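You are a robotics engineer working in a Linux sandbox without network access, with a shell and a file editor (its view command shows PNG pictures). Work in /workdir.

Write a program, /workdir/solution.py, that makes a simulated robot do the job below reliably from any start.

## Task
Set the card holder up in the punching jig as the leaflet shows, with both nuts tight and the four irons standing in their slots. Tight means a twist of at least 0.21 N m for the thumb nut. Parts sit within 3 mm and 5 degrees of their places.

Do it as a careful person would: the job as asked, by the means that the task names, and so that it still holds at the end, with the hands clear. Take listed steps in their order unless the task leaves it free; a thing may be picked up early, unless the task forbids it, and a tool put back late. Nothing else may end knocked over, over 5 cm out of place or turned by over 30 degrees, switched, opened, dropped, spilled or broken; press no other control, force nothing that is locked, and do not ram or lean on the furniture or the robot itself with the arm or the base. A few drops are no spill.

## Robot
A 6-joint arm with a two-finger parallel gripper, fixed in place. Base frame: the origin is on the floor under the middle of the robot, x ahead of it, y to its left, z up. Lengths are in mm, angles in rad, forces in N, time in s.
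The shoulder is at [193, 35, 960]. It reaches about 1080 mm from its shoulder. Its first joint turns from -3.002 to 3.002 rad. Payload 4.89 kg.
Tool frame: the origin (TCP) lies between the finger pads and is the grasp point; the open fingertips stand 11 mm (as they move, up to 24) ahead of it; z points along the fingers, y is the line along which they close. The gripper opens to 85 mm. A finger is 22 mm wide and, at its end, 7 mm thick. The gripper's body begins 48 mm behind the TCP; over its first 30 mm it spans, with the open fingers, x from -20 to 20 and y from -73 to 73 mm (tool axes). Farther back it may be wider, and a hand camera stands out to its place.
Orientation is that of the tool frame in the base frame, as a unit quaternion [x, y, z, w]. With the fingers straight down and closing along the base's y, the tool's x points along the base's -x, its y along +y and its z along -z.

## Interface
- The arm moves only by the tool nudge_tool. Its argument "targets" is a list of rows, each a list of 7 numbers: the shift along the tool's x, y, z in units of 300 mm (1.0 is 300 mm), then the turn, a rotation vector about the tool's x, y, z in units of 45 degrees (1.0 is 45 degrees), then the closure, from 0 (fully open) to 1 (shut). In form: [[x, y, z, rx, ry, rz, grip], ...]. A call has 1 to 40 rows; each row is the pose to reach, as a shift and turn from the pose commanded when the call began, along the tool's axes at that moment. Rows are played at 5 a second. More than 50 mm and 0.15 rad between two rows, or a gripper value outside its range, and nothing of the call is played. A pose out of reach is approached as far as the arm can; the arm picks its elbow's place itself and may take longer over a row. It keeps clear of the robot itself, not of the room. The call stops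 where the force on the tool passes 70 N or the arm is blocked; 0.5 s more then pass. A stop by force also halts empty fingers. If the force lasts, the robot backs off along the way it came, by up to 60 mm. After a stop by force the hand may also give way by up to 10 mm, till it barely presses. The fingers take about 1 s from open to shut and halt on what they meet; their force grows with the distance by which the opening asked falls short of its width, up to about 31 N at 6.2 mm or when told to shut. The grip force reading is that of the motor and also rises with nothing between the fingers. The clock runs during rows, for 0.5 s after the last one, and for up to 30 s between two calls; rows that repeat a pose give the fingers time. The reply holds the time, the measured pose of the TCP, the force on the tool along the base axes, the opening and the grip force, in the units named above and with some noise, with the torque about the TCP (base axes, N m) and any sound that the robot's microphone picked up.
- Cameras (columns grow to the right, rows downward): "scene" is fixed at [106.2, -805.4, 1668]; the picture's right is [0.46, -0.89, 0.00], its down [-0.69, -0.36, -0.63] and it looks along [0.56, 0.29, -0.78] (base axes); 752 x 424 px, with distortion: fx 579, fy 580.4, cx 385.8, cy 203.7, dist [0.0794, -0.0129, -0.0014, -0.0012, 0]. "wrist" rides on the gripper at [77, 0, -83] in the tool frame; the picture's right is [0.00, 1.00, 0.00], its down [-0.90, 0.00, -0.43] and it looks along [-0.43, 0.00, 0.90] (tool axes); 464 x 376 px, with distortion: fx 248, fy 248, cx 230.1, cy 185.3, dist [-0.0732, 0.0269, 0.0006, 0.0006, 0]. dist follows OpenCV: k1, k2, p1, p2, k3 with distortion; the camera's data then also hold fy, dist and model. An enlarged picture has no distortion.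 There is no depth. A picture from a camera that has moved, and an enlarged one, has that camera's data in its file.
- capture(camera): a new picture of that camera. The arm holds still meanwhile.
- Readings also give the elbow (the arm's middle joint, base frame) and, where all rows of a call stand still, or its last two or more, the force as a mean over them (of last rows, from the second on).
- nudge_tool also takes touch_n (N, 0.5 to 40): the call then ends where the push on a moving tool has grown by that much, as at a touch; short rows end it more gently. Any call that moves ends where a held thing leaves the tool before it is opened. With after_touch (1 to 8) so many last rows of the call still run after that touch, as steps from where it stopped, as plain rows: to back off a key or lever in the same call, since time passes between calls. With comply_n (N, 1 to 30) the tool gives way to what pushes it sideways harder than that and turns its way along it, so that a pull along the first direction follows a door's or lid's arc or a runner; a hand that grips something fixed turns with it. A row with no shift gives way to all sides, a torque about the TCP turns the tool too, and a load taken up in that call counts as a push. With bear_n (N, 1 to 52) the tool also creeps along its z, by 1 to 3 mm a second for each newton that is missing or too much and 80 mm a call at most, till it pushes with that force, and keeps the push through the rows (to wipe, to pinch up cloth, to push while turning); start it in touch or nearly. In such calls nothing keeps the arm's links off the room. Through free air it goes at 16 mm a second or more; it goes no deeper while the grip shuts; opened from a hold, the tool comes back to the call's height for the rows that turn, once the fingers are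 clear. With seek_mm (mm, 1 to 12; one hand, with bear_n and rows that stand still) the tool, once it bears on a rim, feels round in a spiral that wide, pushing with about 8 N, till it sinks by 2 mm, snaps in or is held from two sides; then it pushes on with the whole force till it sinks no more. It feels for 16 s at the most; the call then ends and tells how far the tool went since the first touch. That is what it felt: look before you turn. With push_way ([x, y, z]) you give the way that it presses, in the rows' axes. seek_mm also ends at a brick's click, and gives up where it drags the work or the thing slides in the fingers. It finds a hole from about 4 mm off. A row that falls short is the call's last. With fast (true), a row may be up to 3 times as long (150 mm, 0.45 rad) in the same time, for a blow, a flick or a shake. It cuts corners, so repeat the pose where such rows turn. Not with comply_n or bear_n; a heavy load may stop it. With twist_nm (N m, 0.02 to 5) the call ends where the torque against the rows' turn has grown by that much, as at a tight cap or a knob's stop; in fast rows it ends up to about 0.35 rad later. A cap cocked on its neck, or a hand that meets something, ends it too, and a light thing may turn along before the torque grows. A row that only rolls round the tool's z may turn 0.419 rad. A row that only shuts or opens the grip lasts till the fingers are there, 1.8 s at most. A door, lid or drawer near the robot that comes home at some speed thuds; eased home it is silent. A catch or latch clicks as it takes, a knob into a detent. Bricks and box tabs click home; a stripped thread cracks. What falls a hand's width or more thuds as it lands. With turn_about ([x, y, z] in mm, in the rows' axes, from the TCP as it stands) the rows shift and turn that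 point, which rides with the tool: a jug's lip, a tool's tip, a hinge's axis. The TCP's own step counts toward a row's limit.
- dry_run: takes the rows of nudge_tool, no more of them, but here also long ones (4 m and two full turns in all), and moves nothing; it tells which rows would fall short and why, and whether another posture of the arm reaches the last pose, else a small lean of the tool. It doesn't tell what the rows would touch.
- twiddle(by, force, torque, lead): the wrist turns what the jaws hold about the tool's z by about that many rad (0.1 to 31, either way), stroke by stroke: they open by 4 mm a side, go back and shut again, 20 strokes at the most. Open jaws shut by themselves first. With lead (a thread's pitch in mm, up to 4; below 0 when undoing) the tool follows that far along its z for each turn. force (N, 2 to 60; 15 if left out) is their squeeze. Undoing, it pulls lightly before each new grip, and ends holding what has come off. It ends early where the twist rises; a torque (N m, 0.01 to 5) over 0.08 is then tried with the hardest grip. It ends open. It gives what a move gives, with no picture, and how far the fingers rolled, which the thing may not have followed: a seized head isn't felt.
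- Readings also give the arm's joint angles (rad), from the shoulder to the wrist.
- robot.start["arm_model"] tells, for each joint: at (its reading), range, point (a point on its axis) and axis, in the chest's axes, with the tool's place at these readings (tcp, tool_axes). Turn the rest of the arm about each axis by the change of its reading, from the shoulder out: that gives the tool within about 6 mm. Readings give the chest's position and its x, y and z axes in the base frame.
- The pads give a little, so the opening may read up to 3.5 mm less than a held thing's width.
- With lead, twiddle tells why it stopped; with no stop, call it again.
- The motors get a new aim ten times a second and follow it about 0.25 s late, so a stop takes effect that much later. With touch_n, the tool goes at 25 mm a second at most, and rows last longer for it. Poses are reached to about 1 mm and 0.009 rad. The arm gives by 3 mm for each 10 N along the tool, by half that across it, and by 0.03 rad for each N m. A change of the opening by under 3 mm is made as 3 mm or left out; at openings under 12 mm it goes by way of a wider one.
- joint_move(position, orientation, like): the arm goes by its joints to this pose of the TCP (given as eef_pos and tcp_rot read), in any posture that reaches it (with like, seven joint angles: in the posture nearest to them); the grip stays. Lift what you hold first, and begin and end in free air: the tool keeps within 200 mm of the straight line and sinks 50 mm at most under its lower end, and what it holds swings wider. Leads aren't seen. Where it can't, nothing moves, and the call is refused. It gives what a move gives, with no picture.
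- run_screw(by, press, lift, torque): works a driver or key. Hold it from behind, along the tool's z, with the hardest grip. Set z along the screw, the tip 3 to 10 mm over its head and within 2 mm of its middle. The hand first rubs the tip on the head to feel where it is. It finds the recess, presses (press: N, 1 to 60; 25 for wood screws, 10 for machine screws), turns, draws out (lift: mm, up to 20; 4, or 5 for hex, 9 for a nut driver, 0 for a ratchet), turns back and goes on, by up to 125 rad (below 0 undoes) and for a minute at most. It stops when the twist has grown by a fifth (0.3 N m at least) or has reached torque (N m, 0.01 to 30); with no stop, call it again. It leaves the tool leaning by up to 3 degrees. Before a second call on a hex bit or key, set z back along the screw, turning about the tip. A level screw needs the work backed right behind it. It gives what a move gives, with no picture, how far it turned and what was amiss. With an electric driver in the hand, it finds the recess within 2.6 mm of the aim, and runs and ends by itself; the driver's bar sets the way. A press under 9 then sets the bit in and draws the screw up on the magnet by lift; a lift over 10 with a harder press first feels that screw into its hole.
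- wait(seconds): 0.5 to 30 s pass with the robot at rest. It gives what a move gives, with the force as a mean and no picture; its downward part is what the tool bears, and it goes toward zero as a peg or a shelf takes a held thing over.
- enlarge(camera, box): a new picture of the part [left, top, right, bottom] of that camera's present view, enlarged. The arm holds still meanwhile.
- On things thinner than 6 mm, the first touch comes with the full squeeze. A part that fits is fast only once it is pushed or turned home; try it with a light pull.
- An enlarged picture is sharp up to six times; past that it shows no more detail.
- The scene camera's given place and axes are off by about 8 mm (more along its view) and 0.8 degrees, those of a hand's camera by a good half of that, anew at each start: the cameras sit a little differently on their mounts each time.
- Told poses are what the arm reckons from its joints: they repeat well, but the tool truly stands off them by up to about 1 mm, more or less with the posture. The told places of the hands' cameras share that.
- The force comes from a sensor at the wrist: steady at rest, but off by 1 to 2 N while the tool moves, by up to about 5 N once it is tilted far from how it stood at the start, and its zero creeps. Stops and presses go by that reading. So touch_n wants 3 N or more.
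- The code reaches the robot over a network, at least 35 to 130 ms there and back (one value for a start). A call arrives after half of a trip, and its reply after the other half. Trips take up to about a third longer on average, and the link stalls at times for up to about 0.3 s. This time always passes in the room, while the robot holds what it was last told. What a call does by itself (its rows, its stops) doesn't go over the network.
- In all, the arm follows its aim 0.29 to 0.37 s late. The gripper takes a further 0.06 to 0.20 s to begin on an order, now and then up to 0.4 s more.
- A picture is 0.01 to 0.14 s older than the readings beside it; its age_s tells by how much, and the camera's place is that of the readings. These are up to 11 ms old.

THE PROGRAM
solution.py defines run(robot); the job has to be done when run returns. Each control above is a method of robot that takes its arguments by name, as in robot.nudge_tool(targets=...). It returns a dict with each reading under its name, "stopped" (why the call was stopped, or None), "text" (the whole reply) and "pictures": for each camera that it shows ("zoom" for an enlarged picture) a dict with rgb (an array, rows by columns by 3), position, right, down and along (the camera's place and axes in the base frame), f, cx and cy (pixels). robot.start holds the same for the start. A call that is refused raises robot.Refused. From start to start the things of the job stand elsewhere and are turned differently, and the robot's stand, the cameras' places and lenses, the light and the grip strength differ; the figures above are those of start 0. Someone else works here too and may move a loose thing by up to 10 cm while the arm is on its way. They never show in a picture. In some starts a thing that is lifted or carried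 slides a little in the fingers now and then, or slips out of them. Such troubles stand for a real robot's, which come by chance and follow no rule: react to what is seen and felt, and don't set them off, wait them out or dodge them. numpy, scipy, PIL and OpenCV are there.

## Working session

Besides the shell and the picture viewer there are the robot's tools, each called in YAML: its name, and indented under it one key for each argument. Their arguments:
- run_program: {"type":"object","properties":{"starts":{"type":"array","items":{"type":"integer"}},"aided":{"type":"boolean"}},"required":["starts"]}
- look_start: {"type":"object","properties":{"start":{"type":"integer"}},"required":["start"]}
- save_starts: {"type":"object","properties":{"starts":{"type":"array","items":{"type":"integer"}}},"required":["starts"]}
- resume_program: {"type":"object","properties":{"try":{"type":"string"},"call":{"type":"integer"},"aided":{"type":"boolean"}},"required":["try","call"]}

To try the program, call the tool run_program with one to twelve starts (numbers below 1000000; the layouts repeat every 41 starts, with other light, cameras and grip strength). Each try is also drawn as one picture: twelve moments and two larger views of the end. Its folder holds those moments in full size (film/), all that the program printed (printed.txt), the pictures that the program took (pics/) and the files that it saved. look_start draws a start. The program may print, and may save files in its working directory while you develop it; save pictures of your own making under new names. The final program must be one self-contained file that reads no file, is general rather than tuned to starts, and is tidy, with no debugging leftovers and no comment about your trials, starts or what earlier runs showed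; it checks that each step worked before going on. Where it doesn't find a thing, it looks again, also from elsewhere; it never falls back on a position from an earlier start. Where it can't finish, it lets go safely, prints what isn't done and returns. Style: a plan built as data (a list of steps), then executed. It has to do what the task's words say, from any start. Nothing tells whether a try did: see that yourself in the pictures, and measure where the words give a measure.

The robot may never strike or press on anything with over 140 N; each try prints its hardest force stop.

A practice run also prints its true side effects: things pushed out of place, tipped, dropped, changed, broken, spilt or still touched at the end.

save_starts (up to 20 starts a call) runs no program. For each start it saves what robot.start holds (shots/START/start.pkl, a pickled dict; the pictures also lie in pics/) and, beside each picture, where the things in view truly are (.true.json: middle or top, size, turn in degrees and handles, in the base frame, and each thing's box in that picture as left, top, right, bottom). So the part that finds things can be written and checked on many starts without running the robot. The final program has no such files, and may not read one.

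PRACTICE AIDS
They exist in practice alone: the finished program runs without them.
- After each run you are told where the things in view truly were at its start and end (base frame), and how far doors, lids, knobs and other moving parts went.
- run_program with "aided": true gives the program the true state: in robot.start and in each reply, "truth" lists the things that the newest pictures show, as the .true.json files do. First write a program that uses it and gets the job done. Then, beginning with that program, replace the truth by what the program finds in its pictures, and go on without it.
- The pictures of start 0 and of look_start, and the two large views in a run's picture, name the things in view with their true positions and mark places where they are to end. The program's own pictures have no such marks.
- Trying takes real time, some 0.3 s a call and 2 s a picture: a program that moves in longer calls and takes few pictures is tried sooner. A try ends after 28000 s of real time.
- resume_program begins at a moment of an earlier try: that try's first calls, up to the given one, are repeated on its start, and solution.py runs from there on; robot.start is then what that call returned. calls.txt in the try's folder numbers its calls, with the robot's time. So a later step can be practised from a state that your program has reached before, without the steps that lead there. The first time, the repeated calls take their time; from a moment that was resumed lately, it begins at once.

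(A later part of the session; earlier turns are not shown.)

```bash
cd /workdir && sed -n 1,620p solution.py
```

```text
"""Set the card holder up in the punching jig, in the order that the leaflet shows.

Lengths are in mm and angles in rad. A pose is a 4x4 matrix. A part's frame lies in the
middle of its top face, with x along its long side and z up.
"""
import math
from contextlib import suppress
from dataclasses import dataclass, replace
from functools import lru_cache
from itertools import product
from operator import itemgetter

import cv2
import numpy as np
from scipy.ndimage import gaussian_filter1d
from scipy.spatial.distance import cdist
from scipy.spatial.transform import Rotation


class Trouble(Exception):
    """A step did not work as it should."""


BY_SCORE = itemgetter(0)    # for choosing among pairs of a score and a pose


# ---------------------------------------------------------------- geometry

UP = np.array([0.0, 0.0, 1.0])


def wrap(angle, period=2 * math.pi):
    return (angle + period / 2) % period - period / 2


def unit(vectors):
    return vectors / (np.linalg.norm(vectors, axis=-1, keepdims=True) + 1e-12)


def turned(vector):
    return cv2.Rodrigues(np.asarray(vector, float))[0]


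def turn_of(matrix):
    return Rotation.from_matrix(matrix).as_rotvec()


def frame(place, axes):
    pose = np.eye(4)
    pose[:3, :3], pose[:3, 3] = axes, place
    return pose


def level(x, y, z, yaw=0.0):
    return frame((x, y, z), turned((0, 0, yaw)))


def carry(pose, points):
    return np.asarray(points, float) @ pose[:3, :3].T + pose[:3, 3]


def yaw_of(pose):
    return math.atan2(pose[1, 0], pose[0, 0])


def tilt_of(pose):
    return math.atan2(math.hypot(pose[0, 2], pose[1, 2]), pose[2, 2])


def stepped(pose, step):
    """The pose, shifted along and turned about its own axes."""
    return pose @ frame(step[:3], turned(step[3:]))


def upright(pose, depth):
    """The pose, set upright about the point so far down its axis."""
    return level(*(carry(pose, (0, 0, -depth)) + depth * UP), yaw_of(pose))


def seen_from(base, pose):
    return np.linalg.inv(base) @ pose


def apart(a, b):
    """Level distance between two poses."""
    return float(np.linalg.norm(a[:2, 3] - b[:2, 3]))


# ---------------------------------------------------------------- the arm

FINGERS_DOWN = frame((0, 0, 0), np.diag([-1.0, 1.0, -1.0]))
FULL_GAP = 85.0
CAMERA_PLACE = (77, 0, -83)     # in the tool's frame
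FELL_SHORT = "it fell short"
WRIST_RANGE = 2.95
WRIST_BACK, WRIST_LINK, STRETCH = 242.0, 100.0, 810.0


def tip_reach(gap):
    """How far the fingertips stand ahead of the TCP at this opening."""
    return float(np.interp(gap, (0, 15, 30, 50, 60, 70.4, 78, 85), (24, 24.2, 23.7, 21.2, 19.1, 16.2, 13.6, 10.9)))


def tool_at(place, yaw, lean=0.0):
    """Fingers down, or leaning the way of yaw; the hand camera stands behind the TCP and looks that way."""
    return stepped(level(*place, yaw), (0, 0, 0, 0, -lean, 0)) @ FINGERS_DOWN


def heading(tool):
    return math.atan2(-tool[0, 1], tool[1, 1])


def lean_of(tool):
    return math.pi - tilt_of(tool)


def raised(pose, height):
    return level(0, 0, height) @ pose


def moved_by(tool, ahead, aside):
    return level(*turned(heading(tool) * UP) @ (ahead, aside, 0)) @ tool


def at_height(pose, z):
    return raised(pose, z - pose[2, 3])


class Arm:
    """Moves to poses in the base frame. Rows count from the commanded pose, which is not
    told, so a small Kalman filter keeps track of it from the measured ones."""

    SCATTER = np.diag([0.35 ** 2] * 2 + [0.6 ** 2] + [0.003 ** 2] * 3)

    def __init__(self, robot):
        self.robot = robot
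        model = robot.start["arm_model"]
        self.axis = np.array(model["point"][0][:2]) + robot.start["chest position"][:2]
        self.shoulder_z = robot.start["chest position"][2]
        self.side = abs(np.dot(np.subtract(model["tcp"], model["point"][0]), model["axis"][1]))
        self.opening = robot.start["finger_gap"]
        self.lost_at = None
        self.read(robot.start)
        self.resync()

    def read(self, reply):
        self.reply = reply
        self.pose = frame(reply["eef_pos"], Rotation.from_quat(reply["tcp_rot"]).as_matrix())
        self.gap = reply["finger_gap"]
        self.twist = reply["moment"][2]
        self.joints = reply["joint angles"]
        return reply

    def resync(self):
        self.aim, self.doubt = self.pose.copy(), 4 * self.SCATTER

    def polar(self, place):
        x, y = np.asarray(place)[:2] - self.axis
        return math.hypot(x, y), math.atan2(y, x)

    def shoulder_turn(self, place):
        radius, bearing = self.polar(place)
        return bearing - math.asin(min(1.0, self.side / radius))

    def wrist(self, tool):
        """The middles of the wrist's outer and inner joint, and the inner one's axis."""
        outer = carry(tool, (0, 0, -WRIST_BACK))
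        turn = self.shoulder_turn(outer)
        across = np.array([-math.sin(turn), math.cos(turn), 0])
        return outer, outer - WRIST_LINK * unit(np.cross(tool[:3, 2], across)), across

    def wrist_turn(self, tool):
        return math.atan2(*self.wrist(tool)[2] @ tool[:3, :2])

    def ceiling(self, tool):
        """The greatest height at which the arm reaches this place with the tool turned so."""
        _, inner, across = self.wrist(at_height(tool, 0))
        out = (inner[:2] - self.axis) @ (across[1], -across[0])
        return self.shoulder_z - inner[2] + math.sqrt(STRETCH ** 2 - out ** 2) if 150 < out < STRETCH else 0.0

    def reaches(self, tool):
        return tool[2, 3] < self.ceiling(tool) and abs(self.wrist_turn(tool)) < WRIST_RANGE

    def path(self, goal, stride):
        """Poses from the present aim to the goal: round the robot, and with the wrist in its range."""
        start = self.aim
        (r0, b0), (r1, b1) = self.polar(start[:3, 3]), self.polar(goal[:3, 3])
        b1 = b0 + wrap(b1 - b0)
        wrist_now = self.joints[6] + wrap(self.wrist_turn(start) - self.joints[6])
        swing = wrap(self.shoulder_turn(goal[:3, 3]) - self.shoulder_turn(start[:3, 3])) - self.wrist_turn(goal) + wrist_now
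        swing += wrap(heading(goal) - heading(start) - swing)
        rest = turn_of((turned((0, 0, swing)) @ start[:3, :3]).T @ goal[:3, :3])
        length = math.hypot(r1 - r0, max(r0, r1) * (b1 - b0), goal[2, 3] - start[2, 3])
        count = max(1, math.ceil(length / stride), math.ceil((abs(swing) + np.linalg.norm(rest)) / 0.14))
        shares = np.arange(1, count + 1) / count
        if count > 1 and stride > 15:
            shares = np.r_[0.4 / count, shares[:-1], 1 - 0.3 / count, 1]
        poses = []
        for s in shares:
            radius, bearing = r0 + s * (r1 - r0), b0 + s * (b1 - b0)
            place = (*(self.axis + radius * np.array([math.cos(bearing), math.sin(bearing)])),
                     start[2, 3] + s * (goal[2, 3] - start[2, 3]))
            poses.append(frame(place, turned((0, 0, s * swing)) @ start[:3, :3] @ turned(s * rest)))
        return poses

    def play(self, poses, **options):
        """One call of rows. Returns why it stopped, or None."""
        start, closure = self.aim, min(1.0, max(0.0, 1 - self.opening / FULL_GAP))
        rows = [[*map(float, step[:3, 3] / 300), *map(float, turn_of(step[:3, :3]) / (math.pi / 4)), closure]
                for step in (seen_from(start, pose) for pose in poses)]
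        why = self.read(self.robot.nudge_tool(targets=rows, **options))["stopped"]
        way = poses[-1][:3, 3] - start[:3, 3]
        if why and "left the tool" in why:
            self.lost_at = self.pose
        if why and "row's line" in why and 0 < np.linalg.norm(way) and np.allclose(start[:3, :3], poses[-1][:3, :3], atol=0.01):
            way = way / np.linalg.norm(way)
            self.aim = frame(start[:3, 3] + way * (way @ (self.pose - start)[:3, 3]), start[:3, :3])
            self.doubt[:3, :3] += np.outer(way, way)
        elif why or set(options) - {"touch_n"}:
            self.resync()
        elif np.linalg.norm((self.pose - poses[-1])[:3, 3]) > 5:
            self.resync()
            why = FELL_SHORT
        else:
            self.aim = poses[-1]
            if not options and any(apart(pose, start) > 1.5 or np.abs((pose - start)[2, :2]).sum() > 0.01 for pose in poses):
                self.track(way)
        return why

    def track(self, way):
        lever = np.eye(6)
        lever[:3, 3:] = np.cross(np.eye(3), way).T
        doubt = lever @ self.doubt @ lever.T + 0.01 * self.SCATTER
        gain = doubt @ np.linalg.inv(doubt + self.SCATTER)
        step = gain @ np.r_[(self.pose - self.aim)[:3, 3], turn_of(self.pose[:3, :3] @ self.aim[:3, :3].T)]
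        self.aim = frame(self.aim[:3, 3] + step[:3], turned(step[3:]) @ self.aim[:3, :3])
        self.doubt = (np.eye(6) - gain) @ doubt

    def move(self, *goals, stride=40.0, **options):
        """Go through the goals in turn. Returns why the arm stopped short, or None."""
        for goal in goals:
            poses = self.path(goal, stride)
            size = 40 if np.allclose(goal[:3, :3], self.aim[:3, :3], atol=0.5) and len(poses) < 39 else 20
            for first in range(0, len(poses), size):
                part = poses[first:first + size]
                why = self.play(part + part[-1:], **options)
                if why:
                    return why
        return None

    def settle(self, goal, point, within):
        """The arm comes to rest up to a millimetre off its aim, and elsewhere after each little nod.
        Nod until this point of the tool stands over its place at the goal."""
        for count in range(12):
            if np.linalg.norm((carry(goal, point) - carry(self.pose, point))[:2]) < within + 0.02 * count:
                return
            nod = stepped(goal, (0, 0, 0, 0.02 * math.cos(2.4 * count), 0.02 * math.sin(2.4 * count), 0))
            self.play([nod, nod, goal, goal])

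    def fingers(self, opening):
        self.opening = opening
        return self.play([self.aim] * 3)

    def twiddle(self, **options):
        """Returns how far the fingers rolled, and why they stopped short or None."""
        reply = self.read(self.robot.twiddle(**options))
        self.opening = self.gap
        self.resync()
        return reply.get("fingers rolled", 0.0), reply["stopped"]

# ---------------------------------------------------------------- pictures


class View:
    """One picture, with the camera's place corrected by the error of its mount."""

    def __init__(self, picture, mount=np.zeros(6)):
        self.rgb = picture["rgb"].astype(np.float32)
        u, _, vt = np.linalg.svd(np.array([picture["right"], picture["down"], picture["along"]]).T)
        self.told = frame(picture["position"], u @ vt)
        self.focal = np.array([picture["f"], picture.get("fy", picture["f"])])
        self.centre = np.array([picture["cx"], picture["cy"]])
        self.dist = picture.get("dist", np.zeros(5))
        self.remount(mount)

    def remount(self, mount):
        self.camera = stepped(self.told, mount)
        self.eye = self.camera[:3, 3]

    def project(self, points):
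        local = (np.asarray(points, float) - self.eye) @ self.camera[:3, :3]
        flat = local[..., :2] / np.maximum(local[..., 2:], 1.0)
        if np.any(self.dist):
            square = np.minimum((flat ** 2).sum(-1, keepdims=True), 2.0)
            flat = flat * (1 + self.dist[0] * square + self.dist[1] * square ** 2)
        return flat * self.focal + self.centre

    def shows(self, pixels, margin=3):
        size = np.array(self.rgb.shape[1::-1])
        return ((pixels > margin) & (pixels < size - 1 - margin)).all(-1)

    def sample(self, pixels):
        pixels = pixels.astype(np.float32)
        return cv2.remap(self.rgb, pixels[..., 0], pixels[..., 1], cv2.INTER_LINEAR, borderMode=cv2.BORDER_REPLICATE)


def tones(rgb):
    """Log colours: steps in them do not depend on the exposure or the colour cast."""
    return np.log(rgb + 12.0)


@dataclass
class Outline:
    """Points on a part's edges, in its frame."""
    points: np.ndarray
    along: np.ndarray       # the edge's direction
    outward: np.ndarray     # away from the part
    wall: np.ndarray        # height of the wall below, whose foot is the edge seen from outside
    tints: np.ndarray = None    # mixes of log colours, one of which falls across the edge

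    def hollow(self):
        return replace(self, outward=-self.outward)

    def tinted(self, *tints):
        return replace(self, tints=np.array(tints, float))

    def seen(self, eye):
        """The edges of walls that face the eye move down to the wall's foot."""
        facing = ((eye - self.points) * self.outward).sum(1) > 0
        return replace(self, points=self.points - np.outer(facing * self.wall, UP))


class Solid:
    """A part made of convex pieces, each given by its corners. Marks are edges that show within
    its silhouette; below the cut it goes on, or is hidden."""

    def __init__(self, pieces, spacing, tints, marks=(), cut=-math.inf):
        self.pieces, self.spacing, self.tints, self.marks, self.cut = pieces, spacing, np.array(tints, float), marks, cut
        self.points, self.wall = np.concatenate(pieces), np.zeros(1)

    def seen(self, eye):
        """The silhouette from this place."""
        ahead = unit(self.points.mean(0) - eye)
        right = unit(np.cross(ahead, (0.36, 0.48, 0.8)))
        plane = np.linalg.norm(eye) * np.array([right, np.cross(right, ahead)]).T

        def flat(points):
            return (points - eye) @ plane / ((points - eye) @ ahead)[:, None]

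        hulls = [piece[cv2.convexHull(flat(piece).astype(np.float32), returnPoints=False)[:, 0]] for piece in self.pieces]
        sides = [(corners, unit(np.roll(corners, -1, 0) - corners)[:, ::-1] * (1, -1)) for corners in map(flat, hulls)]
        points, along = [], []
        for k, hull in enumerate(hulls):
            edges = np.roll(hull, -1, 0) - hull
            marks = np.r_[0, np.cumsum(np.linalg.norm(np.roll(sides[k][0], -1, 0) - sides[k][0], axis=1))]
            stops = np.arange(self.spacing / 2, marks[-1], self.spacing)
            edge = np.searchsorted(marks, stops) - 1
            spots = hull[edge] + edges[edge] * ((stops - marks[edge]) / np.diff(marks)[edge])[:, None]
            free = spots[:, 2] > self.cut
            for corners, normals in sides[:k] + sides[k + 1:]:
                free &= (flat(spots) @ normals.T - (corners * normals).sum(1)).max(1) > 0.1
            points.append(spots[free])
            along.append(unit(edges[edge][free]))
        points, along = np.concatenate(points), np.concatenate(along)
        silhouette = Outline(points, along, unit(np.cross(points - eye, along)), np.zeros(len(points)))
        return joined([silhouette, *self.marks]).tinted(*self.tints)


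def slabs(*sections, at=(0, 0)):
    """The corners of level rectangles, each given by half its length and width, and its height."""
    return np.array([(at[0] + i * half_x, at[1] + j * half_y, z) for half_x, half_y, z in sections for i in (-1, 1) for j in (-1, 1)])


def drum(radius, top, foot):
    return np.concatenate([ring(radius, 32, (0, 0, z)).points for z in (top, foot)])


def curve(points, wall=0.0, face=UP):
    """An edge through these points, running anticlockwise round a face."""
    points = np.asarray(points, float)
    along = unit(np.gradient(points, axis=0))
    return Outline(points, along, np.cross(along, face), np.full(len(points), float(wall)))


def line(a, b, spacing, margin=0.0, wall=0.0, face=UP):
    a, b = np.array(a, float), np.array(b, float)
    length = np.linalg.norm(b - a)
    shares = np.linspace(margin, length - margin, max(2, int((length - 2 * margin) / spacing) + 1)) / length
    return curve(a + shares[:, None] * (b - a), wall, face)


def joined(outlines):
    return Outline(*(np.concatenate([getattr(each, name) for each in outlines]) for name in ("points", "along", "outward", "wall")))


def box(half_x, half_y, spacing, margin, at=(0, 0, 0), wall=0.0):
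    corners = np.array([(-half_x, -half_y, 0), (half_x, -half_y, 0), (half_x, half_y, 0), (-half_x, half_y, 0)]) + at
    return joined([line(corners[k - 1], corners[k], spacing, margin, wall) for k in range(4)])


def ring(radius, count, at=(0, 0, 0), wall=0.0, arc=2 * math.pi):
    angles = math.pi + ((np.arange(count) + 0.5) / count - 0.5) * arc
    outward = np.c_[np.cos(angles), np.sin(angles), np.zeros(count)]
    return Outline(outward * radius + at, np.cross(UP, outward), outward, np.full(count, float(wall)))


def trace(view, outline, pose, reach):
    """Look for the edge within reach (mm) of each point. Returns the points, where in the picture
    their edges are, the edges' normals there, which were found, and the pixels to a mm."""
    outline = outline.seen(carry(np.linalg.inv(pose), view.eye))
    points = outline.points
    pixels = view.project(carry(pose, points))
    along = unit(view.project(carry(pose, points + 0.1 * outline.along)) - pixels)
    normals = along[:, ::-1] * (1, -1)
    normals *= np.sign(((view.project(carry(pose, points + 0.1 * outline.outward)) - pixels) * normals).sum(1))[:, None]
    scale = view.focal[0] / np.linalg.norm(pose[:3, 3] - view.eye)
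    span = math.ceil(max(2.0, reach * scale))
    offsets = np.arange(-span - 3, span + 3.01, 0.5)
    across = pixels[:, None] + normals[:, None] * offsets[None, :, None]
    colours = sum(view.sample(across + k * along[:, None]) for k in (-2, -1, 0, 1, 2)) / 5
    slope = 2 * gaussian_filter1d(colours, 2.0, axis=1, order=1, mode="nearest")
    fall = (-(slope / (colours + 12.0)) @ outline.tints.T).max(2)
    steep = np.linalg.norm(slope, axis=2)
    rows = np.arange(len(points))
    peak = (fall * np.exp(-0.5 * (offsets / span) ** 2))[:, 6:-6].argmax(1) + 6
    near = peak[:, None] + np.arange(-3, 4)
    best = near[rows, steep[rows[:, None], near].argmax(1)]
    before, top, after = (steep[rows, best + k] for k in (-1, 0, 1))
    found_at = offsets[best] + 0.5 * np.clip(0.5 * (before - after) / np.minimum(before - 2 * top + after, -1e-6), -1, 1)
    found = view.shows(pixels) & (fall[rows, peak] > 0.018) & (top > 1.5)
    return points, pixels + normals * found_at[:, None], normals, found, scale


def solve(misses, sigmas, start, softness):
    """Robust least squares; sigmas tell how far each unknown is likely to be from zero."""
    sigmas, values = np.asarray(sigmas, float), np.array(start, float)
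    free = np.flatnonzero(sigmas)
    for _ in range(4):
        miss = misses(values)
        slopes = np.stack([(misses(values + 1e-3 * sigmas * (np.arange(len(sigmas)) == k)) - miss) / 1e-3 for k in free], 1)
        weights = 1 / (softness ** 2 + miss ** 2) / (1 + (miss / (3 * softness)) ** 2)
        normal = slopes.T @ (slopes * weights[:, None]) + np.eye(len(free))
        values[free] -= sigmas[free] * np.linalg.solve(normal, slopes.T @ (weights * miss) + values[free] / sigmas[free])
    return values


def edge_misses(views, traces, pose):
    """How far (mm) the traced edges lie from where the pose puts them."""
    return np.concatenate([((view.project(carry(pose, points[found])) - edges[found]) * normals[found]).sum(1) / scale
                           for view, (points, edges, normals, found, scale) in zip(views, traces)])


def agreement(views, traces, pose):
    """The share of the outline that lies on edges, among the edges of the direction that fares worst."""
    within = max(0.35, 0.9 / min(scale for *_, scale in traces))
    ways = np.concatenate([normals[found] for _, _, normals, found, _ in traces])[np.abs(edge_misses(views, traces, pose)) < within]
    whole = np.concatenate([normals * np.where(view.shows(edges), 1.0, 0.4)[:, None]
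                            for view, (_, edges, normals, *_) in zip(views, traces)])
    return float(np.linalg.eigvals(np.linalg.solve(whole.T @ whole + 1e-6 * np.eye(2), ways.T @ ways)).real.min())


def refine(views, shape, guess, sigmas, reach, about=None):
    """Fit a shape to the pictures, by shifts and turns in its own frame or in another.
    Returns its pose and how well it agrees with them."""
    about, step = guess if about is None else about, np.zeros(6)

    def posed(step):
        return stepped(about, step) @ seen_from(about, guess)

    for span in [reach * 0.55 ** k for k in range(8) if reach * 0.55 ** k > 0.6] + [0.6, 0.6]:
        traces = [trace(view, shape, posed(step), span) for view in views]
        step = solve(lambda values: edge_misses(views, traces, posed(values)), sigmas, step, span / 4)
    return posed(step), agreement(views, traces, posed(step))


def calibrate(views, outline, guess):
    """Find the error of the hand camera's mount, and the pose of a level part that all the views show."""
    values = np.zeros(9)

    def posed(values):
        for view in views:
            view.remount(values[:6])
        return stepped(guess, np.r_[values[6:8], 0, 0, 0, values[8]])

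    for span in (9, 6, 3.5, 2, 1, 0.7):
        traces = [trace(view, outline, posed(values), span) for view in views]
        values = solve(lambda values: edge_misses(views, traces, posed(values)), [4] * 3 + [0.01] * 3 + [10, 10, 0.05], values, span / 4)
    return values[:6], posed(values), agreement(views, traces, posed(values))


def plan_view(view, centre, half, cell):
    """The picture as a map of the level plane through centre, and which of its cells the camera sees."""
    steps = np.arange(-half, half + 1) * cell
    pixels = view.project(np.stack([*np.meshgrid(steps, steps), np.zeros((len(steps),) * 2)], -1) + centre)
    blur = 0.4 * cell * view.focal[0] / np.linalg.norm(centre - view.eye)
    rgb = cv2.GaussianBlur(view.rgb, (0, 0), blur) if blur > 0.5 else view.rgb
    pixels = np.clip(pixels, -10, 10000).astype(np.float32)
    return cv2.remap(rgb, pixels[..., 0], pixels[..., 1], cv2.INTER_LINEAR, borderMode=cv2.BORDER_REPLICATE), view.shows(pixels)


def edge_maps(rgb, seen, tint, directions):
    """For each direction, how clearly the tint falls that way at or beside each cell."""
    feature = cv2.GaussianBlur((tones(rgb) @ tint).astype(np.float32), (0, 0), 0.8)
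    fall = -np.stack(np.gradient(feature)[::-1], -1)
    size = np.linalg.norm(fall, axis=-1) + 1e-6
    clear = seen * size ** 2 / (size ** 2 + 0.05 ** 2)
    maps = []
    for angle in np.arange(directions) * 2 * math.pi / directions:
        agree = np.maximum(0, fall @ (math.cos(angle), math.sin(angle)) / size) ** 8
        maps.append(cv2.blur(cv2.dilate((clear * agree).astype(np.float32), np.ones((3, 3))), (2, 2)))
    return np.array(maps)


def stencil(shape, pose, eye, centre, cell, directions):
    """Some points of the outline, cast from the eye on the map round centre: their cells and the directions that they face."""
    outline = shape.seen(carry(np.linalg.inv(pose), eye))
    picks = np.linspace(0, len(outline.points) - 1, min(len(outline.points), 64)).astype(int)

    def cast(points):
        rays = carry(pose, points[picks]) - eye
        return (eye - centre + rays * (centre[2] - eye[2]) / rays[:, 2:])[:, :2]

    points = cast(outline.points)
    ways = (cast(outline.points + 0.1 * outline.along) - points)[:, ::-1] * (1, -1)
    ways *= np.sign(((cast(outline.points + 0.1 * outline.outward) - points) * ways).sum(1))[:, None]
    bins = np.rint(np.arctan2(ways[:, 1], ways[:, 0]) / (2 * math.pi) * directions).astype(int) % directions
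    return np.rint(np.clip(points / cell, -150, 150)).astype(int), bins


def search(views, shape, poses, radius, cell, count):
    """The likeliest among these poses, each moved level by up to radius. Returns them with their scores, from 0 to 1."""
    directions, inner = 24, math.ceil(radius / cell)
    centre = np.mean([middle_of(shape, pose) for pose in poses], axis=0) - shape.wall.mean() / 2 * UP
    eyes = [view.eye if radius < 0.4 * np.linalg.norm(view.eye - centre) else centre + 1e4 * UP for view in views]
    stencils = [[stencil(shape, pose, eye, centre, cell, directions) for eye in eyes] for pose in poses]
    rim, side = max(np.abs(cells).max() for each in stencils for cells, _ in each) + 1, 2 * inner + 1
    maps = [np.max([edge_maps(rgb, seen, tint, directions) for tint in shape.tints], axis=0)
            for rgb, seen in (plan_view(view, centre, inner + rim, cell) for view in views)]
    best, which = np.zeros((side, side), np.float32), np.zeros((side, side), int)
    for index, each in enumerate(stencils):
        score = sum(sum(edges[k, y:y + side, x:x + side] for k, (x, y) in zip(bins, cells + rim)) / len(bins)
                    for edges, (cells, bins) in zip(maps, each)) / len(views)
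        which[score > best] = index
        best = np.maximum(best, score)
    found = []
    for _ in range(count):
        row, column = np.unravel_index(best.argmax(), best.shape)
        shift = level((column - inner - 0.5) * cell, (row - inner - 0.5) * cell, 0)
        found.append((shift @ poses[which[row, column]], float(best[row, column])))
        cv2.circle(best, (int(column), int(row)), max(2, round(0.4 * rim)), 0, -1)
    return found


def middle_of(shape, pose):
    return carry(pose, (shape.points.min(0) + shape.points.max(0)) / 2)


def size_of(shape):
    return float(np.linalg.norm(shape.points - middle_of(shape, np.eye(4)), axis=1).max())


def grain(shape):
    """The cell of a map and the step in yaw that suit a shape's size."""
    cell = float(np.clip(min(size_of(shape) / 25, np.ptp(shape.points[:, :2], axis=0).min() / 6), 0.7, 3.0))
    return cell, 1.5 * cell / size_of(shape)


def swung(shape, pose, swing):
    """The pose, turned by steps up to swing either way about the vertical through the shape's middle."""
    step, middle = grain(shape)[1], middle_of(shape, pose)
    count = round(swing / step)
    return [level(*middle, k * step) @ level(*-middle) @ pose for k in range(-count, count + 1)]


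def locate(views, shape, guess, sigmas, radius, swing, about=None):
    """The best fit within radius and swing of the guess, and its agreement."""
    fits = [refine(views, shape, guess, sigmas, 3.0, about)]
    if fits[0][1] < 0.75:
        cell = grain(shape)[0]
        fits += [refine(views, shape, pose, sigmas, 2.5 * cell, about)
                 for pose, _ in search(views, shape, swung(shape, guess, swing), radius, cell, 3)]
    return max(fits, key=lambda fit: fit[1])


# ---------------------------------------------------------------- the things

USUAL_BENCH = 750.0
TRAY_FLOOR = 5.0
HOLDER_DEPTH = 27.0
STUD = (54.55, -14.0)
STUD_TOP = 36.4
SLEEVE_TOP = 40.1
THREAD_PITCH = 1.25
NUT_TOP = 55.0
NUT_RUN = 7.5           # from resting on the stud to bearing on the washer
NUT_PLAY = 0.06         # what is left of that until both nuts are down
STEEP = 0.55            # a lean of the hand beyond this is for parts that have fallen over
ASKEW = 11.0            # how much wider a lying nut may be than its head
SNUG = 0.12             # N m at which a nut bears
TIGHT = 0.3             # N m that the nuts are given
TIGHT_ENOUGH = 0.245    # N m that will do where the fingers slip first; 0.21 is asked


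def patch(half_x, half_y, z, at=(0, 0), spacing=14.0):
    """Points all over a level rectangle."""
    xs, ys = (np.linspace(-half, half, math.ceil(2 * half / spacing) + 1) for half in (half_x, half_y))
    return np.array([(at[0] + x, at[1] + y, z) for x in xs for y in ys])


def relief(*blocks):
    """Close points on the tops of blocks, each given by its middle, half its length and width, and its top."""
    return np.concatenate([patch(half_x, half_y, z, (x, y), 4.0) for x, y, half_x, half_y, z in blocks])


def rim(half_x, half_y):
    return [block for side in (-1, 1) for block in ((side * (half_x - 2), 0, 2, half_y, 0), (0, side * (half_y - 2), half_x, 2, 0))]


@dataclass(frozen=True, eq=False)
class Fixture:
```

run_program:
  starts: [30,31,32,33,34,35,36,37,38,39,40]

```text
start 30: the program ran to its end; ended at 1091 s after 495 calls; force stops 0; side effects: none; picture: runs/075_start30/film.png
truly, at the start (base frame, mm): punching jig middle [210.0, 670.0, 775.0], turned 0.0 degrees; punching pad middle [-220.0, 615.0, 760.0], turned 10.0 degrees; tan back panel middle [-96.0, 633.0, 764.0], turned 6.0 degrees; brown pocket panel middle [28.0, 651.0, 764.0], turned 11.0 degrees; clear guide plate middle [428.0, 605.0, 779.0], turned -2.0 degrees; fibre washer middle [381.0, 531.0, 765.0], turned -2.0 degrees; fibre washer middle [431.0, 530.0, 765.0], turned -2.0 degrees; narrow stitching iron middle [571.0, 522.0, 807.0], turned -2.0 degrees; narrow stitching iron middle [481.0, 524.0, 807.0], turned -2.0 degrees; wide stitching iron middle [616.0, 520.0, 807.0], turned -2.0 degrees; wide stitching iron middle [526.0, 523.0, 807.0], turned -2.0 degrees; thumb nut middle [548.0, 606.0, 770.0], turned -2.0 degrees; thumb nut middle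 [608.0, 605.0, 770.0], turned -2.0 degrees; iron tray middle [497.0, 573.0, 765.0], turned -2.0 degrees
truly, at the end (base frame, mm): punching jig middle [210.0, 670.0, 775.0], turned 0.0 degrees; punching pad middle [210.0, 671.0, 769.0], turned 0.0 degrees; tan back panel middle [210.0, 671.0, 775.0], turned 0.0 degrees; brown pocket panel middle [210.0, 656.0, 777.0], turned 0.0 degrees; clear guide plate middle [211.0, 671.0, 798.0], turned 0.0 degrees; fibre washer middle [265.0, 656.0, 785.0], turned 60.0 degrees; narrow stitching iron middle [255.0, 690.0, 828.0], turned 90.0 degrees; narrow stitching iron middle [164.0, 690.0, 828.0], turned 90.0 degrees; wide stitching iron middle [227.0, 642.0, 830.0], turned 0.0 degrees; wide stitching iron middle [195.0, 642.0, 830.0], turned 0.0 degrees; thumb nut middle [156.0, 657.0, 803.0], turned 65.0 degrees; thumb nut middle [265.0, 656.0, 803.0], turned 82.0 degrees; iron tray middle [497.0, 572.0, 765.0], turned -2.0 degrees; tape backing scrap middle [301.0, 938.0, 750.0], its own corners [[299.0, 922.0, 750.0], [308.0, 923.0, 750.0], [303.0, 952.0, 750.0], [296.0, 950.0, 750.0]], 100% lying open; leather tray middle [-96.0, 633.0, 756.0], turned 8.0 degrees; pencil middle [288.0, 974.0, 754.0], turned -86.0 degrees

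start 31: the program ran to its end; ended at 1053 s after 505 calls; force stops 0; side effects: none; picture: runs/075_start31/film.png
truly, at the start (base frame, mm): punching jig middle [620.0, -160.0, 775.0], turned -90.0 degrees; punching pad middle [591.0, 284.0, 760.0], turned -86.0 degrees; tan back panel middle [596.0, 159.0, 764.0], turned -90.0 degrees; brown pocket panel middle [601.0, 34.0, 764.0], turned -85.0 degrees; clear guide plate middle [572.0, -345.0, 779.0], turned -90.0 degrees; fibre washer middle [496.0, -300.0, 765.0], turned -90.0 degrees; fibre washer middle [497.0, -350.0, 765.0], turned -90.0 degrees; narrow stitching iron middle [493.0, -490.0, 807.0], turned -90.0 degrees; narrow stitching iron middle [492.0, -400.0, 807.0], turned -90.0 degrees; wide stitching iron middle [493.0, -535.0, 807.0], turned -90.0 degrees; wide stitching iron middle [492.0, -445.0, 807.0], turned -90.0 degrees; thumb nut middle [577.0, -465.0, 770.0], turned -90.0 degrees; thumb nut middle [577.0, -525.0, 770.0], turned -90.0 degrees; leather tray middle [596.0, 159.0, 756.0], turned -88.0 degrees
truly, at the end (base frame, mm): punching jig middle [620.0, -160.0, 775.0], turned -90.0 degrees; punching pad middle [620.0, -160.0, 769.0], turned 90.0 degrees; tan back panel middle [620.0, -160.0, 775.0], turned -90.0 degrees; brown pocket panel middle [606.0, -161.0, 777.0], turned -90.0 degrees; clear guide plate middle [620.0, -160.0, 798.0], turned -90.0 degrees; fibre washer middle [606.0, -106.0, 785.0], turned -30.0 degrees; fibre washer middle [606.0, -215.0, 785.0], turned -30.0 degrees; narrow stitching iron middle [639.0, -205.0, 828.0], turned 0.0 degrees; narrow stitching iron middle [639.0, -114.0, 828.0], turned 0.0 degrees; wide stitching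 iron middle [593.0, -177.0, 830.0], turned -90.0 degrees; wide stitching iron middle [593.0, -145.0, 830.0], turned -90.0 degrees; thumb nut middle [606.0, -105.0, 803.0], turned -24.0 degrees; thumb nut middle [606.0, -215.0, 803.0], turned 5.0 degrees; iron tray middle [538.0, -415.0, 765.0], turned -91.0 degrees; tape backing scrap middle [888.0, -251.0, 750.0], its own corners [[872.0, -249.0, 750.0], [873.0, -258.0, 750.0], [902.0, -253.0, 750.0], [900.0, -246.0, 750.0]], 100% lying open; pencil middle [924.0, -238.0, 754.0], turned -176.0 degrees

start 32: the program ran to its end; ended at 1061 s after 518 calls; force stops 0; side effects: none; picture: runs/075_start32/film.png
truly, at the start (base frame, mm): punching jig middle [670.0, -210.0, 775.0], turned -90.0 degrees; punching pad middle [607.0, 232.0, 760.0], turned -88.0 degrees; tan back panel middle [607.0, 107.0, 764.0], turned -92.0 degrees; brown pocket panel middle [607.0, -18.0, 764.0], turned -87.0 degrees; clear guide plate middle [631.0, -404.0, 779.0], turned -92.0 degrees; fibre washer middle [558.0, -356.0, 765.0], turned -92.0 degrees; fibre washer middle [556.0, -406.0, 765.0], turned -92.0 degrees; narrow stitching iron middle [549.0, -546.0, 807.0], turned -92.0 degrees; narrow stitching iron middle [552.0, -456.0, 807.0], turned -92.0 degrees; wide stitching iron middle [547.0, -591.0, 807.0], turned -92.0 degrees; wide stitching iron middle [550.0, -501.0, 807.0], turned -92.0 degrees; thumb nut middle [631.0, -524.0, 770.0], turned -92.0 degrees; thumb nut middle [629.0, -584.0, 770.0], turned -92.0 degrees; leather tray middle [607.0, 107.0, 756.0], turned -90.0 degrees
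truly, at the end (base frame, mm): punching jig middle [670.0, -210.0, 775.0], turned -90.0 degrees; punching pad middle [671.0, -209.0, 769.0], turned 90.0 degrees; tan back panel middle [671.0, -209.0, 775.0], turned -90.0 degrees; brown pocket panel middle [656.0, -209.0, 777.0], turned -90.0 degrees; clear guide plate middle [670.0, -209.0, 798.0], turned -90.0 degrees; fibre washer middle [656.0, -264.0, 785.0], turned -29.0 degrees; narrow stitching iron middle [690.0, -256.0, 828.0], turned 0.0 degrees; narrow stitching iron middle [690.0, -165.0, 828.0], turned 0.0 degrees; wide stitching iron middle [643.0, -226.0, 830.0], turned -90.0 degrees; wide stitching iron middle [641.0, -194.0, 830.0], turned -90.0 degrees; thumb nut middle [656.0, -155.0, 803.0], turned -25.0 degrees; thumb nut middle [656.0, -264.0, 803.0], turned -22.0 degrees; iron tray middle [600.0, -472.0, 765.0], turned -93.0 degrees; tape backing scrap middle [938.0, -301.0, 750.0], its own corners [[922.0, -299.0, 750.0], [923.0, -308.0, 750.0], [952.0, -303.0, 750.0], [950.0, -296.0, 750.0]], 100% lying open; leather tray middle [607.0, 107.0, 756.0], turned -90.0 degrees; pencil middle [974.0, -288.0, 754.0], turned -176.0 degrees

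start 33: the program ran to its end; ended at 1165 s after 558 calls; force stops 0; side effects: none; picture: runs/075_start33/film.png
truly, at the start (base frame, mm): punching jig middle [728.0, -208.0, 775.0], turned 16.0 degrees; punching pad middle [583.0, 244.0, 760.0], turned -91.0 degrees; tan back panel middle [576.0, 120.0, 764.0], turned -95.0 degrees; brown pocket panel middle [569.0, -5.0, 764.0], turned -90.0 degrees; clear guide plate middle [605.0, -433.0, 779.0], turned -90.0 degrees; fibre washer middle [530.0, -389.0, 765.0], turned -90.0 degrees; fibre washer middle [530.0, -439.0, 765.0], turned -90.0 degrees; narrow stitching iron middle [527.0, -579.0, 807.0], turned -90.0 degrees; narrow stitching iron middle [526.0, -489.0, 807.0], turned -90.0 degrees; wide stitching iron middle [527.0, -624.0, 807.0], turned -90.0 degrees; wide stitching iron middle [527.0, -534.0, 807.0], turned -90.0 degrees; thumb nut middle [611.0, -553.0, 770.0], turned -90.0 degrees; thumb nut middle [611.0, -613.0, 770.0], turned -90.0 degrees
truly, at the end (base frame, mm): punching jig middle [728.0, -208.0, 775.0], turned 16.0 degrees; punching pad middle [728.0, -208.0, 769.0], turned -164.0 degrees; tan back panel middle [728.0, -208.0, 775.0], turned 16.0 degrees; brown pocket panel middle [732.0, -223.0, 777.0], turned 16.0 degrees; clear guide plate middle [729.0, -208.0, 798.0], turned 16.0 degrees; fibre washer middle [784.0, -206.0, 785.0], turned -89.0 degrees; narrow stitching iron middle [766.0, -178.0, 828.0], turned -75.0 degrees; narrow stitching iron middle [679.0, -203.0, 828.0], turned -74.0 degrees; wide stitching iron middle [751.0, -230.0, 830.0], turned 15.0 degrees; wide stitching iron middle [720.0, -238.0, 830.0], turned 16.0 degrees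; thumb nut middle [679.0, -236.0, 803.0], turned -97.0 degrees; thumb nut middle [784.0, -207.0, 803.0], turned -100.0 degrees; tape backing scrap middle [938.0, -301.0, 750.0], its own corners [[922.0, -299.0, 750.0], [923.0, -308.0, 750.0], [952.0, -303.0, 750.0], [950.0, -296.0, 750.0]], 100% lying open; pencil middle [974.0, -288.0, 754.0], turned -176.0 degrees; leather card holder middle [956.0, -82.0, 751.0], turned -69.0 degrees; mallet middle [931.0, -396.0, 757.0], turned -177.0 degrees
lay the punching pad: the arm stopped: stopped in row 12: the held thing left the tool; the commanded pose is now the measured one

start 34: the program ran to its end; ended at 1098 s after 540 calls; force stops 0; side effects: none; picture: runs/075_start34/film.png
truly, at the start (base frame, mm): punching jig middle [684.0, -325.0, 775.0], turned 88.0 degrees; punching pad middle [610.0, 148.0, 760.0], turned -90.0 degrees; tan back panel middle [606.0, 23.0, 764.0], turned -94.0 degrees; brown pocket panel middle [603.0, -102.0, 764.0], turned -89.0 degrees; clear guide plate middle [615.0, -521.0, 779.0], turned -94.0 degrees; fibre washer middle [543.0, -471.0, 765.0], turned -94.0 degrees; fibre washer middle [540.0, -521.0, 765.0], turned -94.0 degrees; narrow stitching iron middle [526.0, -660.0, 807.0], turned -94.0 degrees; narrow stitching iron middle [532.0, -570.0, 807.0], turned -94.0 degrees; wide stitching iron middle [522.0, -705.0, 807.0], turned -94.0 degrees; wide stitching iron middle [529.0, -615.0, 807.0], turned -94.0 degrees; thumb nut middle [611.0, -641.0, 770.0], turned -94.0 degrees; thumb nut middle [607.0, -701.0, 770.0], turned -94.0 degrees
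truly, at the end (base frame, mm): punching jig middle [684.0, -325.0, 775.0], turned 88.0 degrees; punching pad middle [684.0, -326.0, 769.0], turned -92.0 degrees; tan back panel middle [684.0, -325.0, 775.0], turned -92.0 degrees; brown pocket panel middle [699.0, -326.0, 777.0], turned 88.0 degrees; clear guide plate middle [684.0, -325.0, 798.0], turned 88.0 degrees; fibre washer middle [696.0, -380.0, 785.0], turned -32.0 degrees; narrow stitching iron middle [667.0, -280.0, 828.0], turned -2.0 degrees; narrow stitching iron middle [664.0, -371.0, 828.0], turned -2.0 degrees; wide stitching iron middle [715.0, -310.0, 830.0], turned -92.0 degrees; wide stitching iron middle [711.0, -342.0, 830.0], turned -92.0 degrees; thumb nut middle [696.0, -380.0, 803.0], turned -25.0 degrees; thumb nut middle [700.0, -271.0, 803.0], turned -11.0 degrees; tape backing scrap middle [938.0, -401.0, 750.0], its own corners [[922.0, -399.0, 750.0], [923.0, -408.0, 750.0], [952.0, -403.0, 750.0], [950.0, -396.0, 750.0]], 100% lying open; pencil middle [974.0, -388.0, 754.0], turned -176.0 degrees; leather card holder middle [956.0, -182.0, 751.0], turned -69.0 degrees; mallet middle [931.0, -496.0, 757.0], turned -177.0 degrees

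start 35: the program ran to its end; ended at 1131 s after 520 calls; force stops 0; side effects: none; picture: runs/075_start35/film.png
truly, at the start (base frame, mm): punching jig middle [591.0, -176.0, 775.0], turned -13.0 degrees; punching pad middle [573.0, 247.0, 760.0], turned -87.0 degrees; tan back panel middle [576.0, 122.0, 764.0], turned -91.0 degrees; brown pocket panel middle [579.0, -3.0, 764.0], turned -86.0 degrees; clear guide plate middle [562.0, -385.0, 779.0], turned -91.0 degrees; fibre washer middle [488.0, -338.0, 765.0], turned -91.0 degrees; fibre washer middle [487.0, -388.0, 765.0], turned -91.0 degrees; narrow stitching iron middle [479.0, -528.0, 807.0], turned -91.0 degrees; narrow stitching iron middle [482.0, -438.0, 807.0], turned -91.0 degrees; wide stitching iron middle [478.0, -573.0, 807.0], turned -91.0 degrees; wide stitching iron middle [481.0, -483.0, 807.0], turned -91.0 degrees; thumb nut middle [564.0, -505.0, 770.0], turned -91.0 degrees; thumb nut middle [563.0, -565.0, 770.0], turned -91.0 degrees; leather tray middle [576.0, 122.0, 756.0], turned -89.0 degrees; clear ruler middle [900.0, 62.0, 752.0], turned 151.0 degrees; lining cloth middle [902.0, 194.0, 756.0], its own corners [[740.0, 376.0, 750.0], [711.0, 220.0, 750.0], [972.0, 12.0, 751.0], [1068.0, 215.0, 756.0]], 100% lying open
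truly, at the end (base frame, mm): punching jig middle [591.0, -176.0, 775.0], turned -13.0 degrees; punching pad middle [591.0, -176.0, 769.0], turned 167.0 degrees; tan back panel middle [592.0, -176.0, 775.0], turned -13.0 degrees; brown pocket panel middle [588.0, -190.0, 777.0], turned -13.0 degrees; clear guide plate middle [591.0, -177.0, 798.0], turned -13.0 degrees; fibre washer middle [641.0, -202.0, 785.0], turned -126.0 degrees; narrow stitching iron middle [639.0, -168.0, 828.0], turned -103.0 degrees; narrow stitching iron middle [550.0, -148.0, 828.0], turned -103.0 degrees; wide stitching iron middle [602.0, -206.0, 830.0], turned -13.0 degrees; wide stitching iron middle [570.0, -199.0, 830.0], turned -13.0 degrees; thumb nut middle [535.0, -178.0, 803.0], turned -127.0 degrees; thumb nut middle [641.0, -202.0, 803.0], turned -126.0 degrees; iron tray middle [529.0, -455.0, 765.0], turned -92.0 degrees; tape backing scrap middle [888.0, -251.0, 750.0], its own corners [[871.0, -250.0, 750.0], [873.0, -258.0, 750.0], [902.0, -253.0, 750.0], [900.0, -246.0, 750.0]], 100% lying open; pencil middle [924.0, -238.0, 754.0], turned -176.0 degrees; punching leaflet middle [724.0, -557.0, 883.0], turned -102.0 degrees

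start 36: the program ran to its end; ended at 1188 s after 594 calls; force stops 0; side effects: none; picture: runs/075_start36/film.png
truly, at the start (base frame, mm): punching jig middle [695.0, -369.0, 775.0], turned 165.0 degrees; punching pad middle [652.0, 61.0, 760.0], turned -102.0 degrees; tan back panel middle [622.0, -60.0, 764.0], turned -106.0 degrees; brown pocket panel middle [591.0, -182.0, 764.0], turned -101.0 degrees; clear guide plate middle [621.0, -595.0, 779.0], turned -93.0 degrees; fibre washer middle [548.0, -546.0, 765.0], turned -93.0 degrees; fibre washer middle [546.0, -596.0, 765.0], turned -93.0 degrees; narrow stitching iron middle [536.0, -736.0, 807.0], turned -93.0 degrees; narrow stitching iron middle [540.0, -646.0, 807.0], turned -93.0 degrees; wide stitching iron middle [534.0, -781.0, 807.0], turned -93.0 degrees; wide stitching iron middle [538.0, -691.0, 807.0], turned -93.0 degrees; thumb nut middle [621.0, -715.0, 770.0], turned -93.0 degrees; thumb nut middle [618.0, -775.0, 770.0], turned -93.0 degrees
truly, at the end (base frame, mm): punching jig middle [695.0, -370.0, 775.0], turned 166.0 degrees; punching pad middle [695.0, -370.0, 769.0], turned 166.0 degrees; tan back panel middle [695.0, -369.0, 775.0], turned -14.0 degrees; brown pocket panel middle [698.0, -356.0, 777.0], turned 165.0 degrees; clear guide plate middle [695.0, -370.0, 798.0], turned 166.0 degrees; fibre washer middle [751.0, -369.0, 785.0], turned -120.0 degrees; narrow stitching iron middle [645.0, -377.0, 828.0], turned -104.0 degrees; narrow stitching iron middle [734.0, -400.0, 828.0], turned -104.0 degrees; wide stitching iron middle [687.0, -340.0, 830.0], turned -14.0 degrees; wide stitching iron middle [718.0, -348.0, 830.0], turned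 -14.0 degrees; thumb nut middle [751.0, -370.0, 803.0], turned -98.0 degrees; thumb nut middle [646.0, -343.0, 803.0], turned -100.0 degrees; leather tray middle [622.0, -60.0, 756.0], turned -104.0 degrees; leather card holder middle [956.0, -233.0, 751.0], turned -69.0 degrees; pencil middle [974.0, -438.0, 754.0], turned -176.0 degrees; clear ruler middle [950.0, -138.0, 752.0], turned 151.0 degrees

start 37: the program ran to its end; ended at 1165 s after 539 calls; force stops 0; side effects: none; picture: runs/075_start37/film.png
truly, at the start (base frame, mm): punching jig middle [674.0, -240.0, 775.0], turned -170.0 degrees; tan back panel middle [625.0, 119.0, 764.0], turned -85.0 degrees; brown pocket panel middle [639.0, -5.0, 764.0], turned -80.0 degrees; clear guide plate middle [619.0, -439.0, 779.0], turned -95.0 degrees; fibre washer middle [548.0, -387.0, 765.0], turned -95.0 degrees; fibre washer middle [544.0, -437.0, 765.0], turned -95.0 degrees; narrow stitching iron middle [527.0, -576.0, 807.0], turned -95.0 degrees; narrow stitching iron middle [535.0, -487.0, 807.0], turned -95.0 degrees; wide stitching iron middle [523.0, -621.0, 807.0], turned -95.0 degrees; wide stitching iron middle [531.0, -532.0, 807.0], turned -95.0 degrees; thumb nut middle [613.0, -559.0, 770.0], turned -95.0 degrees; thumb nut middle [608.0, -619.0, 770.0], turned -95.0 degrees; iron tray middle [583.0, -506.0, 765.0], turned -95.0 degrees; punching leaflet middle [775.0, -607.0, 883.0], turned -102.0 degrees
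truly, at the end (base frame, mm): punching jig middle [674.0, -240.0, 775.0], turned -170.0 degrees; punching pad middle [674.0, -240.0, 769.0], turned 10.0 degrees; tan back panel middle [674.0, -240.0, 775.0], turned 10.0 degrees; brown pocket panel middle [671.0, -226.0, 777.0], turned -170.0 degrees; clear guide plate middle [673.0, -240.0, 798.0], turned -170.0 degrees; fibre washer middle [725.0, -216.0, 785.0], turned -110.0 degrees; narrow stitching iron middle [633.0, -267.0, 828.0], turned -80.0 degrees; narrow stitching iron middle [723.0, -251.0, 828.0], turned -80.0 degrees; wide stitching iron middle [653.0, -214.0, 830.0], turned 10.0 degrees; wide stitching iron middle [685.0, -209.0, 830.0], turned 10.0 degrees; thumb nut middle [725.0, -216.0, 803.0], turned -104.0 degrees; thumb nut middle [618.0, -236.0, 803.0], turned -103.0 degrees; tape backing scrap middle [938.0, -301.0, 750.0], its own corners [[922.0, -299.0, 750.0], [923.0, -308.0, 750.0], [952.0, -303.0, 750.0], [950.0, -296.0, 750.0]], 100% lying open; iron tray middle [581.0, -506.0, 765.0], turned -95.0 degrees; pencil middle [974.0, -288.0, 754.0], turned -176.0 degrees; leather tray middle [625.0, 119.0, 756.0], turned -83.0 degrees
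smooth the brown pocket panel: the brown pocket panel does not lie flat

start 38: the program ran to its end; ended at 1162 s after 563 calls; force stops 0; side effects: none; picture: runs/075_start38/film.png
truly, at the start (base frame, mm): punching jig middle [780.0, -339.0, 775.0], turned 174.0 degrees; punching pad middle [652.0, 120.0, 760.0], turned -85.0 degrees; tan back panel middle [659.0, -5.0, 764.0], turned -89.0 degrees; brown pocket panel middle [667.0, -130.0, 764.0], turned -84.0 degrees; clear guide plate middle [661.0, -502.0, 779.0], turned -92.0 degrees; fibre washer middle [587.0, -455.0, 765.0], turned -92.0 degrees; fibre washer middle [586.0, -505.0, 765.0], turned -92.0 degrees; narrow stitching iron middle [578.0, -645.0, 807.0], turned -92.0 degrees; narrow stitching iron middle [580.0, -555.0, 807.0], turned -92.0 degrees; wide stitching iron middle [576.0, -690.0, 807.0], turned -92.0 degrees; wide stitching iron middle [579.0, -600.0, 807.0], turned -92.0 degrees; thumb nut middle [662.0, -622.0, 770.0], turned -92.0 degrees; thumb nut middle [661.0, -682.0, 770.0], turned -92.0 degrees
truly, at the end (base frame, mm): punching jig middle [780.0, -339.0, 775.0], turned 174.0 degrees; punching pad middle [780.0, -339.0, 769.0], turned -6.0 degrees; tan back panel middle [780.0, -339.0, 775.0], turned -6.0 degrees; brown pocket panel middle [781.0, -325.0, 777.0], turned 174.0 degrees; clear guide plate middle [780.0, -339.0, 798.0], turned 174.0 degrees; fibre washer middle [835.0, -330.0, 785.0], turned -125.0 degrees; narrow stitching iron middle [732.0, -353.0, 828.0], turned -96.0 degrees; narrow stitching iron middle [822.0, -363.0, 828.0], turned -96.0 degrees; wide stitching iron middle [767.0, -310.0, 830.0], turned -6.0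 degrees; wide stitching iron middle [799.0, -314.0, 830.0], turned -6.0 degrees; thumb nut middle [835.0, -330.0, 803.0], turned -120.0 degrees; thumb nut middle [727.0, -319.0, 803.0], turned -89.0 degrees; pencil middle [1024.0, -388.0, 754.0], turned -176.0 degrees; leather card holder middle [1006.0, -182.0, 751.0], turned -69.0 degrees; mallet middle [981.0, -496.0, 757.0], turned -177.0 degrees; iron tray middle [628.0, -572.0, 765.0], turned -92.0 degrees
stand the right wide stitching iron: the wide stitching iron does not sit in its place

start 39: the program ran to its end; ended at 1184 s after 550 calls; force stops 0; side effects: none; picture: runs/075_start39/film.png
truly, at the start (base frame, mm): punching jig middle [784.0, -328.0, 775.0], turned 0.0 degrees; punching pad middle [693.0, 68.0, 760.0], turned -91.0 degrees; tan back panel middle [687.0, -57.0, 764.0], turned -95.0 degrees; brown pocket panel middle [680.0, -182.0, 764.0], turned -90.0 degrees; clear guide plate middle [725.0, -495.0, 779.0], turned -91.0 degrees; fibre washer middle [651.0, -449.0, 765.0], turned -91.0 degrees; fibre washer middle [650.0, -499.0, 765.0], turned -91.0 degrees; narrow stitching iron middle [644.0, -639.0, 807.0], turned -91.0 degrees; narrow stitching iron middle [646.0, -549.0, 807.0], turned -91.0 degrees; wide stitching iron middle [643.0, -684.0, 807.0], turned -91.0 degrees; wide stitching iron middle [645.0, -594.0, 807.0], turned -91.0 degrees; thumb nut middle [729.0, -616.0, 770.0], turned -91.0 degrees; thumb nut middle [728.0, -676.0, 770.0], turned -91.0 degrees
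truly, at the end (base frame, mm): punching jig middle [784.0, -328.0, 775.0], turned 0.0 degrees; punching pad middle [784.0, -328.0, 769.0], turned 0.0 degrees; tan back panel middle [784.0, -328.0, 775.0], turned 0.0 degrees; brown pocket panel middle [784.0, -342.0, 777.0], turned 0.0 degrees; clear guide plate middle [784.0, -328.0, 798.0], turned 0.0 degrees; fibre washer middle [839.0, -341.0, 785.0], turned -119.0 degrees; narrow stitching iron middle [829.0, -309.0, 828.0], turned -90.0 degrees; narrow stitching iron middle [738.0, -310.0, 828.0], turned -90.0 degrees; wide stitching iron middle [801.0, -355.0, 830.0], turned 0.0 degrees; wide stitching iron middle [769.0, -355.0, 830.0], turned 0.0 degrees; thumb nut middle [730.0, -342.0, 803.0], turned -85.0 degrees; thumb nut middle [839.0, -341.0, 803.0], turned -98.0 degrees; iron tray middle [692.0, -565.0, 765.0], turned -91.0 degrees; tape backing scrap middle [1038.0, -401.0, 750.0], its own corners [[1022.0, -399.0, 750.0], [1023.0, -408.0, 750.0], [1052.0, -403.0, 750.0], [1050.0, -396.0, 750.0]], 100% lying open; pencil middle [1074.0, -388.0, 754.0], turned -176.0 degrees; mallet middle [1031.0, -496.0, 757.0], turned -177.0 degrees
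smooth the brown pocket panel: the brown pocket panel does not lie flat
stand the right wide stitching iron: the arm stopped: stopped in row 5: the held thing left the tool; the commanded pose is now the measured one

start 40: the program ran to its end; ended at 1098 s after 522 calls; force stops 0; side effects: none; picture: runs/075_start40/film.png
truly, at the start (base frame, mm): punching jig middle [467.0, -481.0, 775.0], turned -135.0 degrees; punching pad middle [755.0, -122.0, 760.0], turned -145.0 degrees; tan back panel middle [650.0, -189.0, 764.0], turned -149.0 degrees; brown pocket panel middle [544.0, -257.0, 764.0], turned -144.0 degrees; clear guide plate middle [272.0, -582.0, 779.0], turned -131.0 degrees; fibre washer middle [244.0, -499.0, 765.0], turned -131.0 degrees; fibre washer middle [212.0, -537.0, 765.0], turned -131.0 degrees; narrow stitching iron middle [117.0, -640.0, 807.0], turned -131.0 degrees; narrow stitching iron middle [176.0, -572.0, 807.0], turned -131.0 degrees; wide stitching iron middle [88.0, -674.0, 807.0], turned -131.0 degrees; wide stitching iron middle [146.0, -606.0, 807.0], turned -131.0 degrees; thumb nut middle [197.0, -676.0, 770.0], turned -131.0 degrees; thumb nut middle [158.0, -722.0, 770.0], turned -131.0 degrees; iron tray middle [203.0, -615.0, 765.0], turned -131.0 degrees
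truly, at the end (base frame, mm): punching jig middle [467.0, -481.0, 775.0], turned -135.0 degrees; punching pad middle [467.0, -481.0, 769.0], turned 45.0 degrees; tan back panel middle [467.0, -481.0, 775.0], turned 45.0 degrees; brown pocket panel middle [457.0, -471.0, 777.0], turned -135.0 degrees; clear guide plate middle [467.0, -481.0, 798.0], turned -135.0 degrees; fibre washer middle [495.0, -432.0, 785.0], turned -75.0 degrees; fibre washer middle [418.0, -510.0, 785.0], turned -74.0 degrees; narrow stitching iron middle [449.0, -526.0, 828.0], turned -45.0 degrees; narrow stitching iron middle [514.0, -462.0, 828.0], turned -45.0 degrees; wide stitching iron middle [435.0, -473.0, 830.0], turned -135.0 degrees; wide stitching iron middle [457.0, -450.0, 830.0], turned -135.0 degrees; thumb nut middle [496.0, -432.0, 803.0], turned -69.0 degrees; thumb nut middle [418.0, -510.0, 803.0], turned -54.0 degrees; iron tray middle [202.0, -615.0, 765.0], turned -131.0 degrees; tape backing scrap middle [592.0, -734.0, 750.0], its own corners [[581.0, -722.0, 750.0], [577.0, -729.0, 750.0], [600.0, -746.0, 750.0], [604.0, -740.0, 750.0]], 100% lying open; pencil middle [627.0, -751.0, 754.0], turned 139.0 degrees
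```

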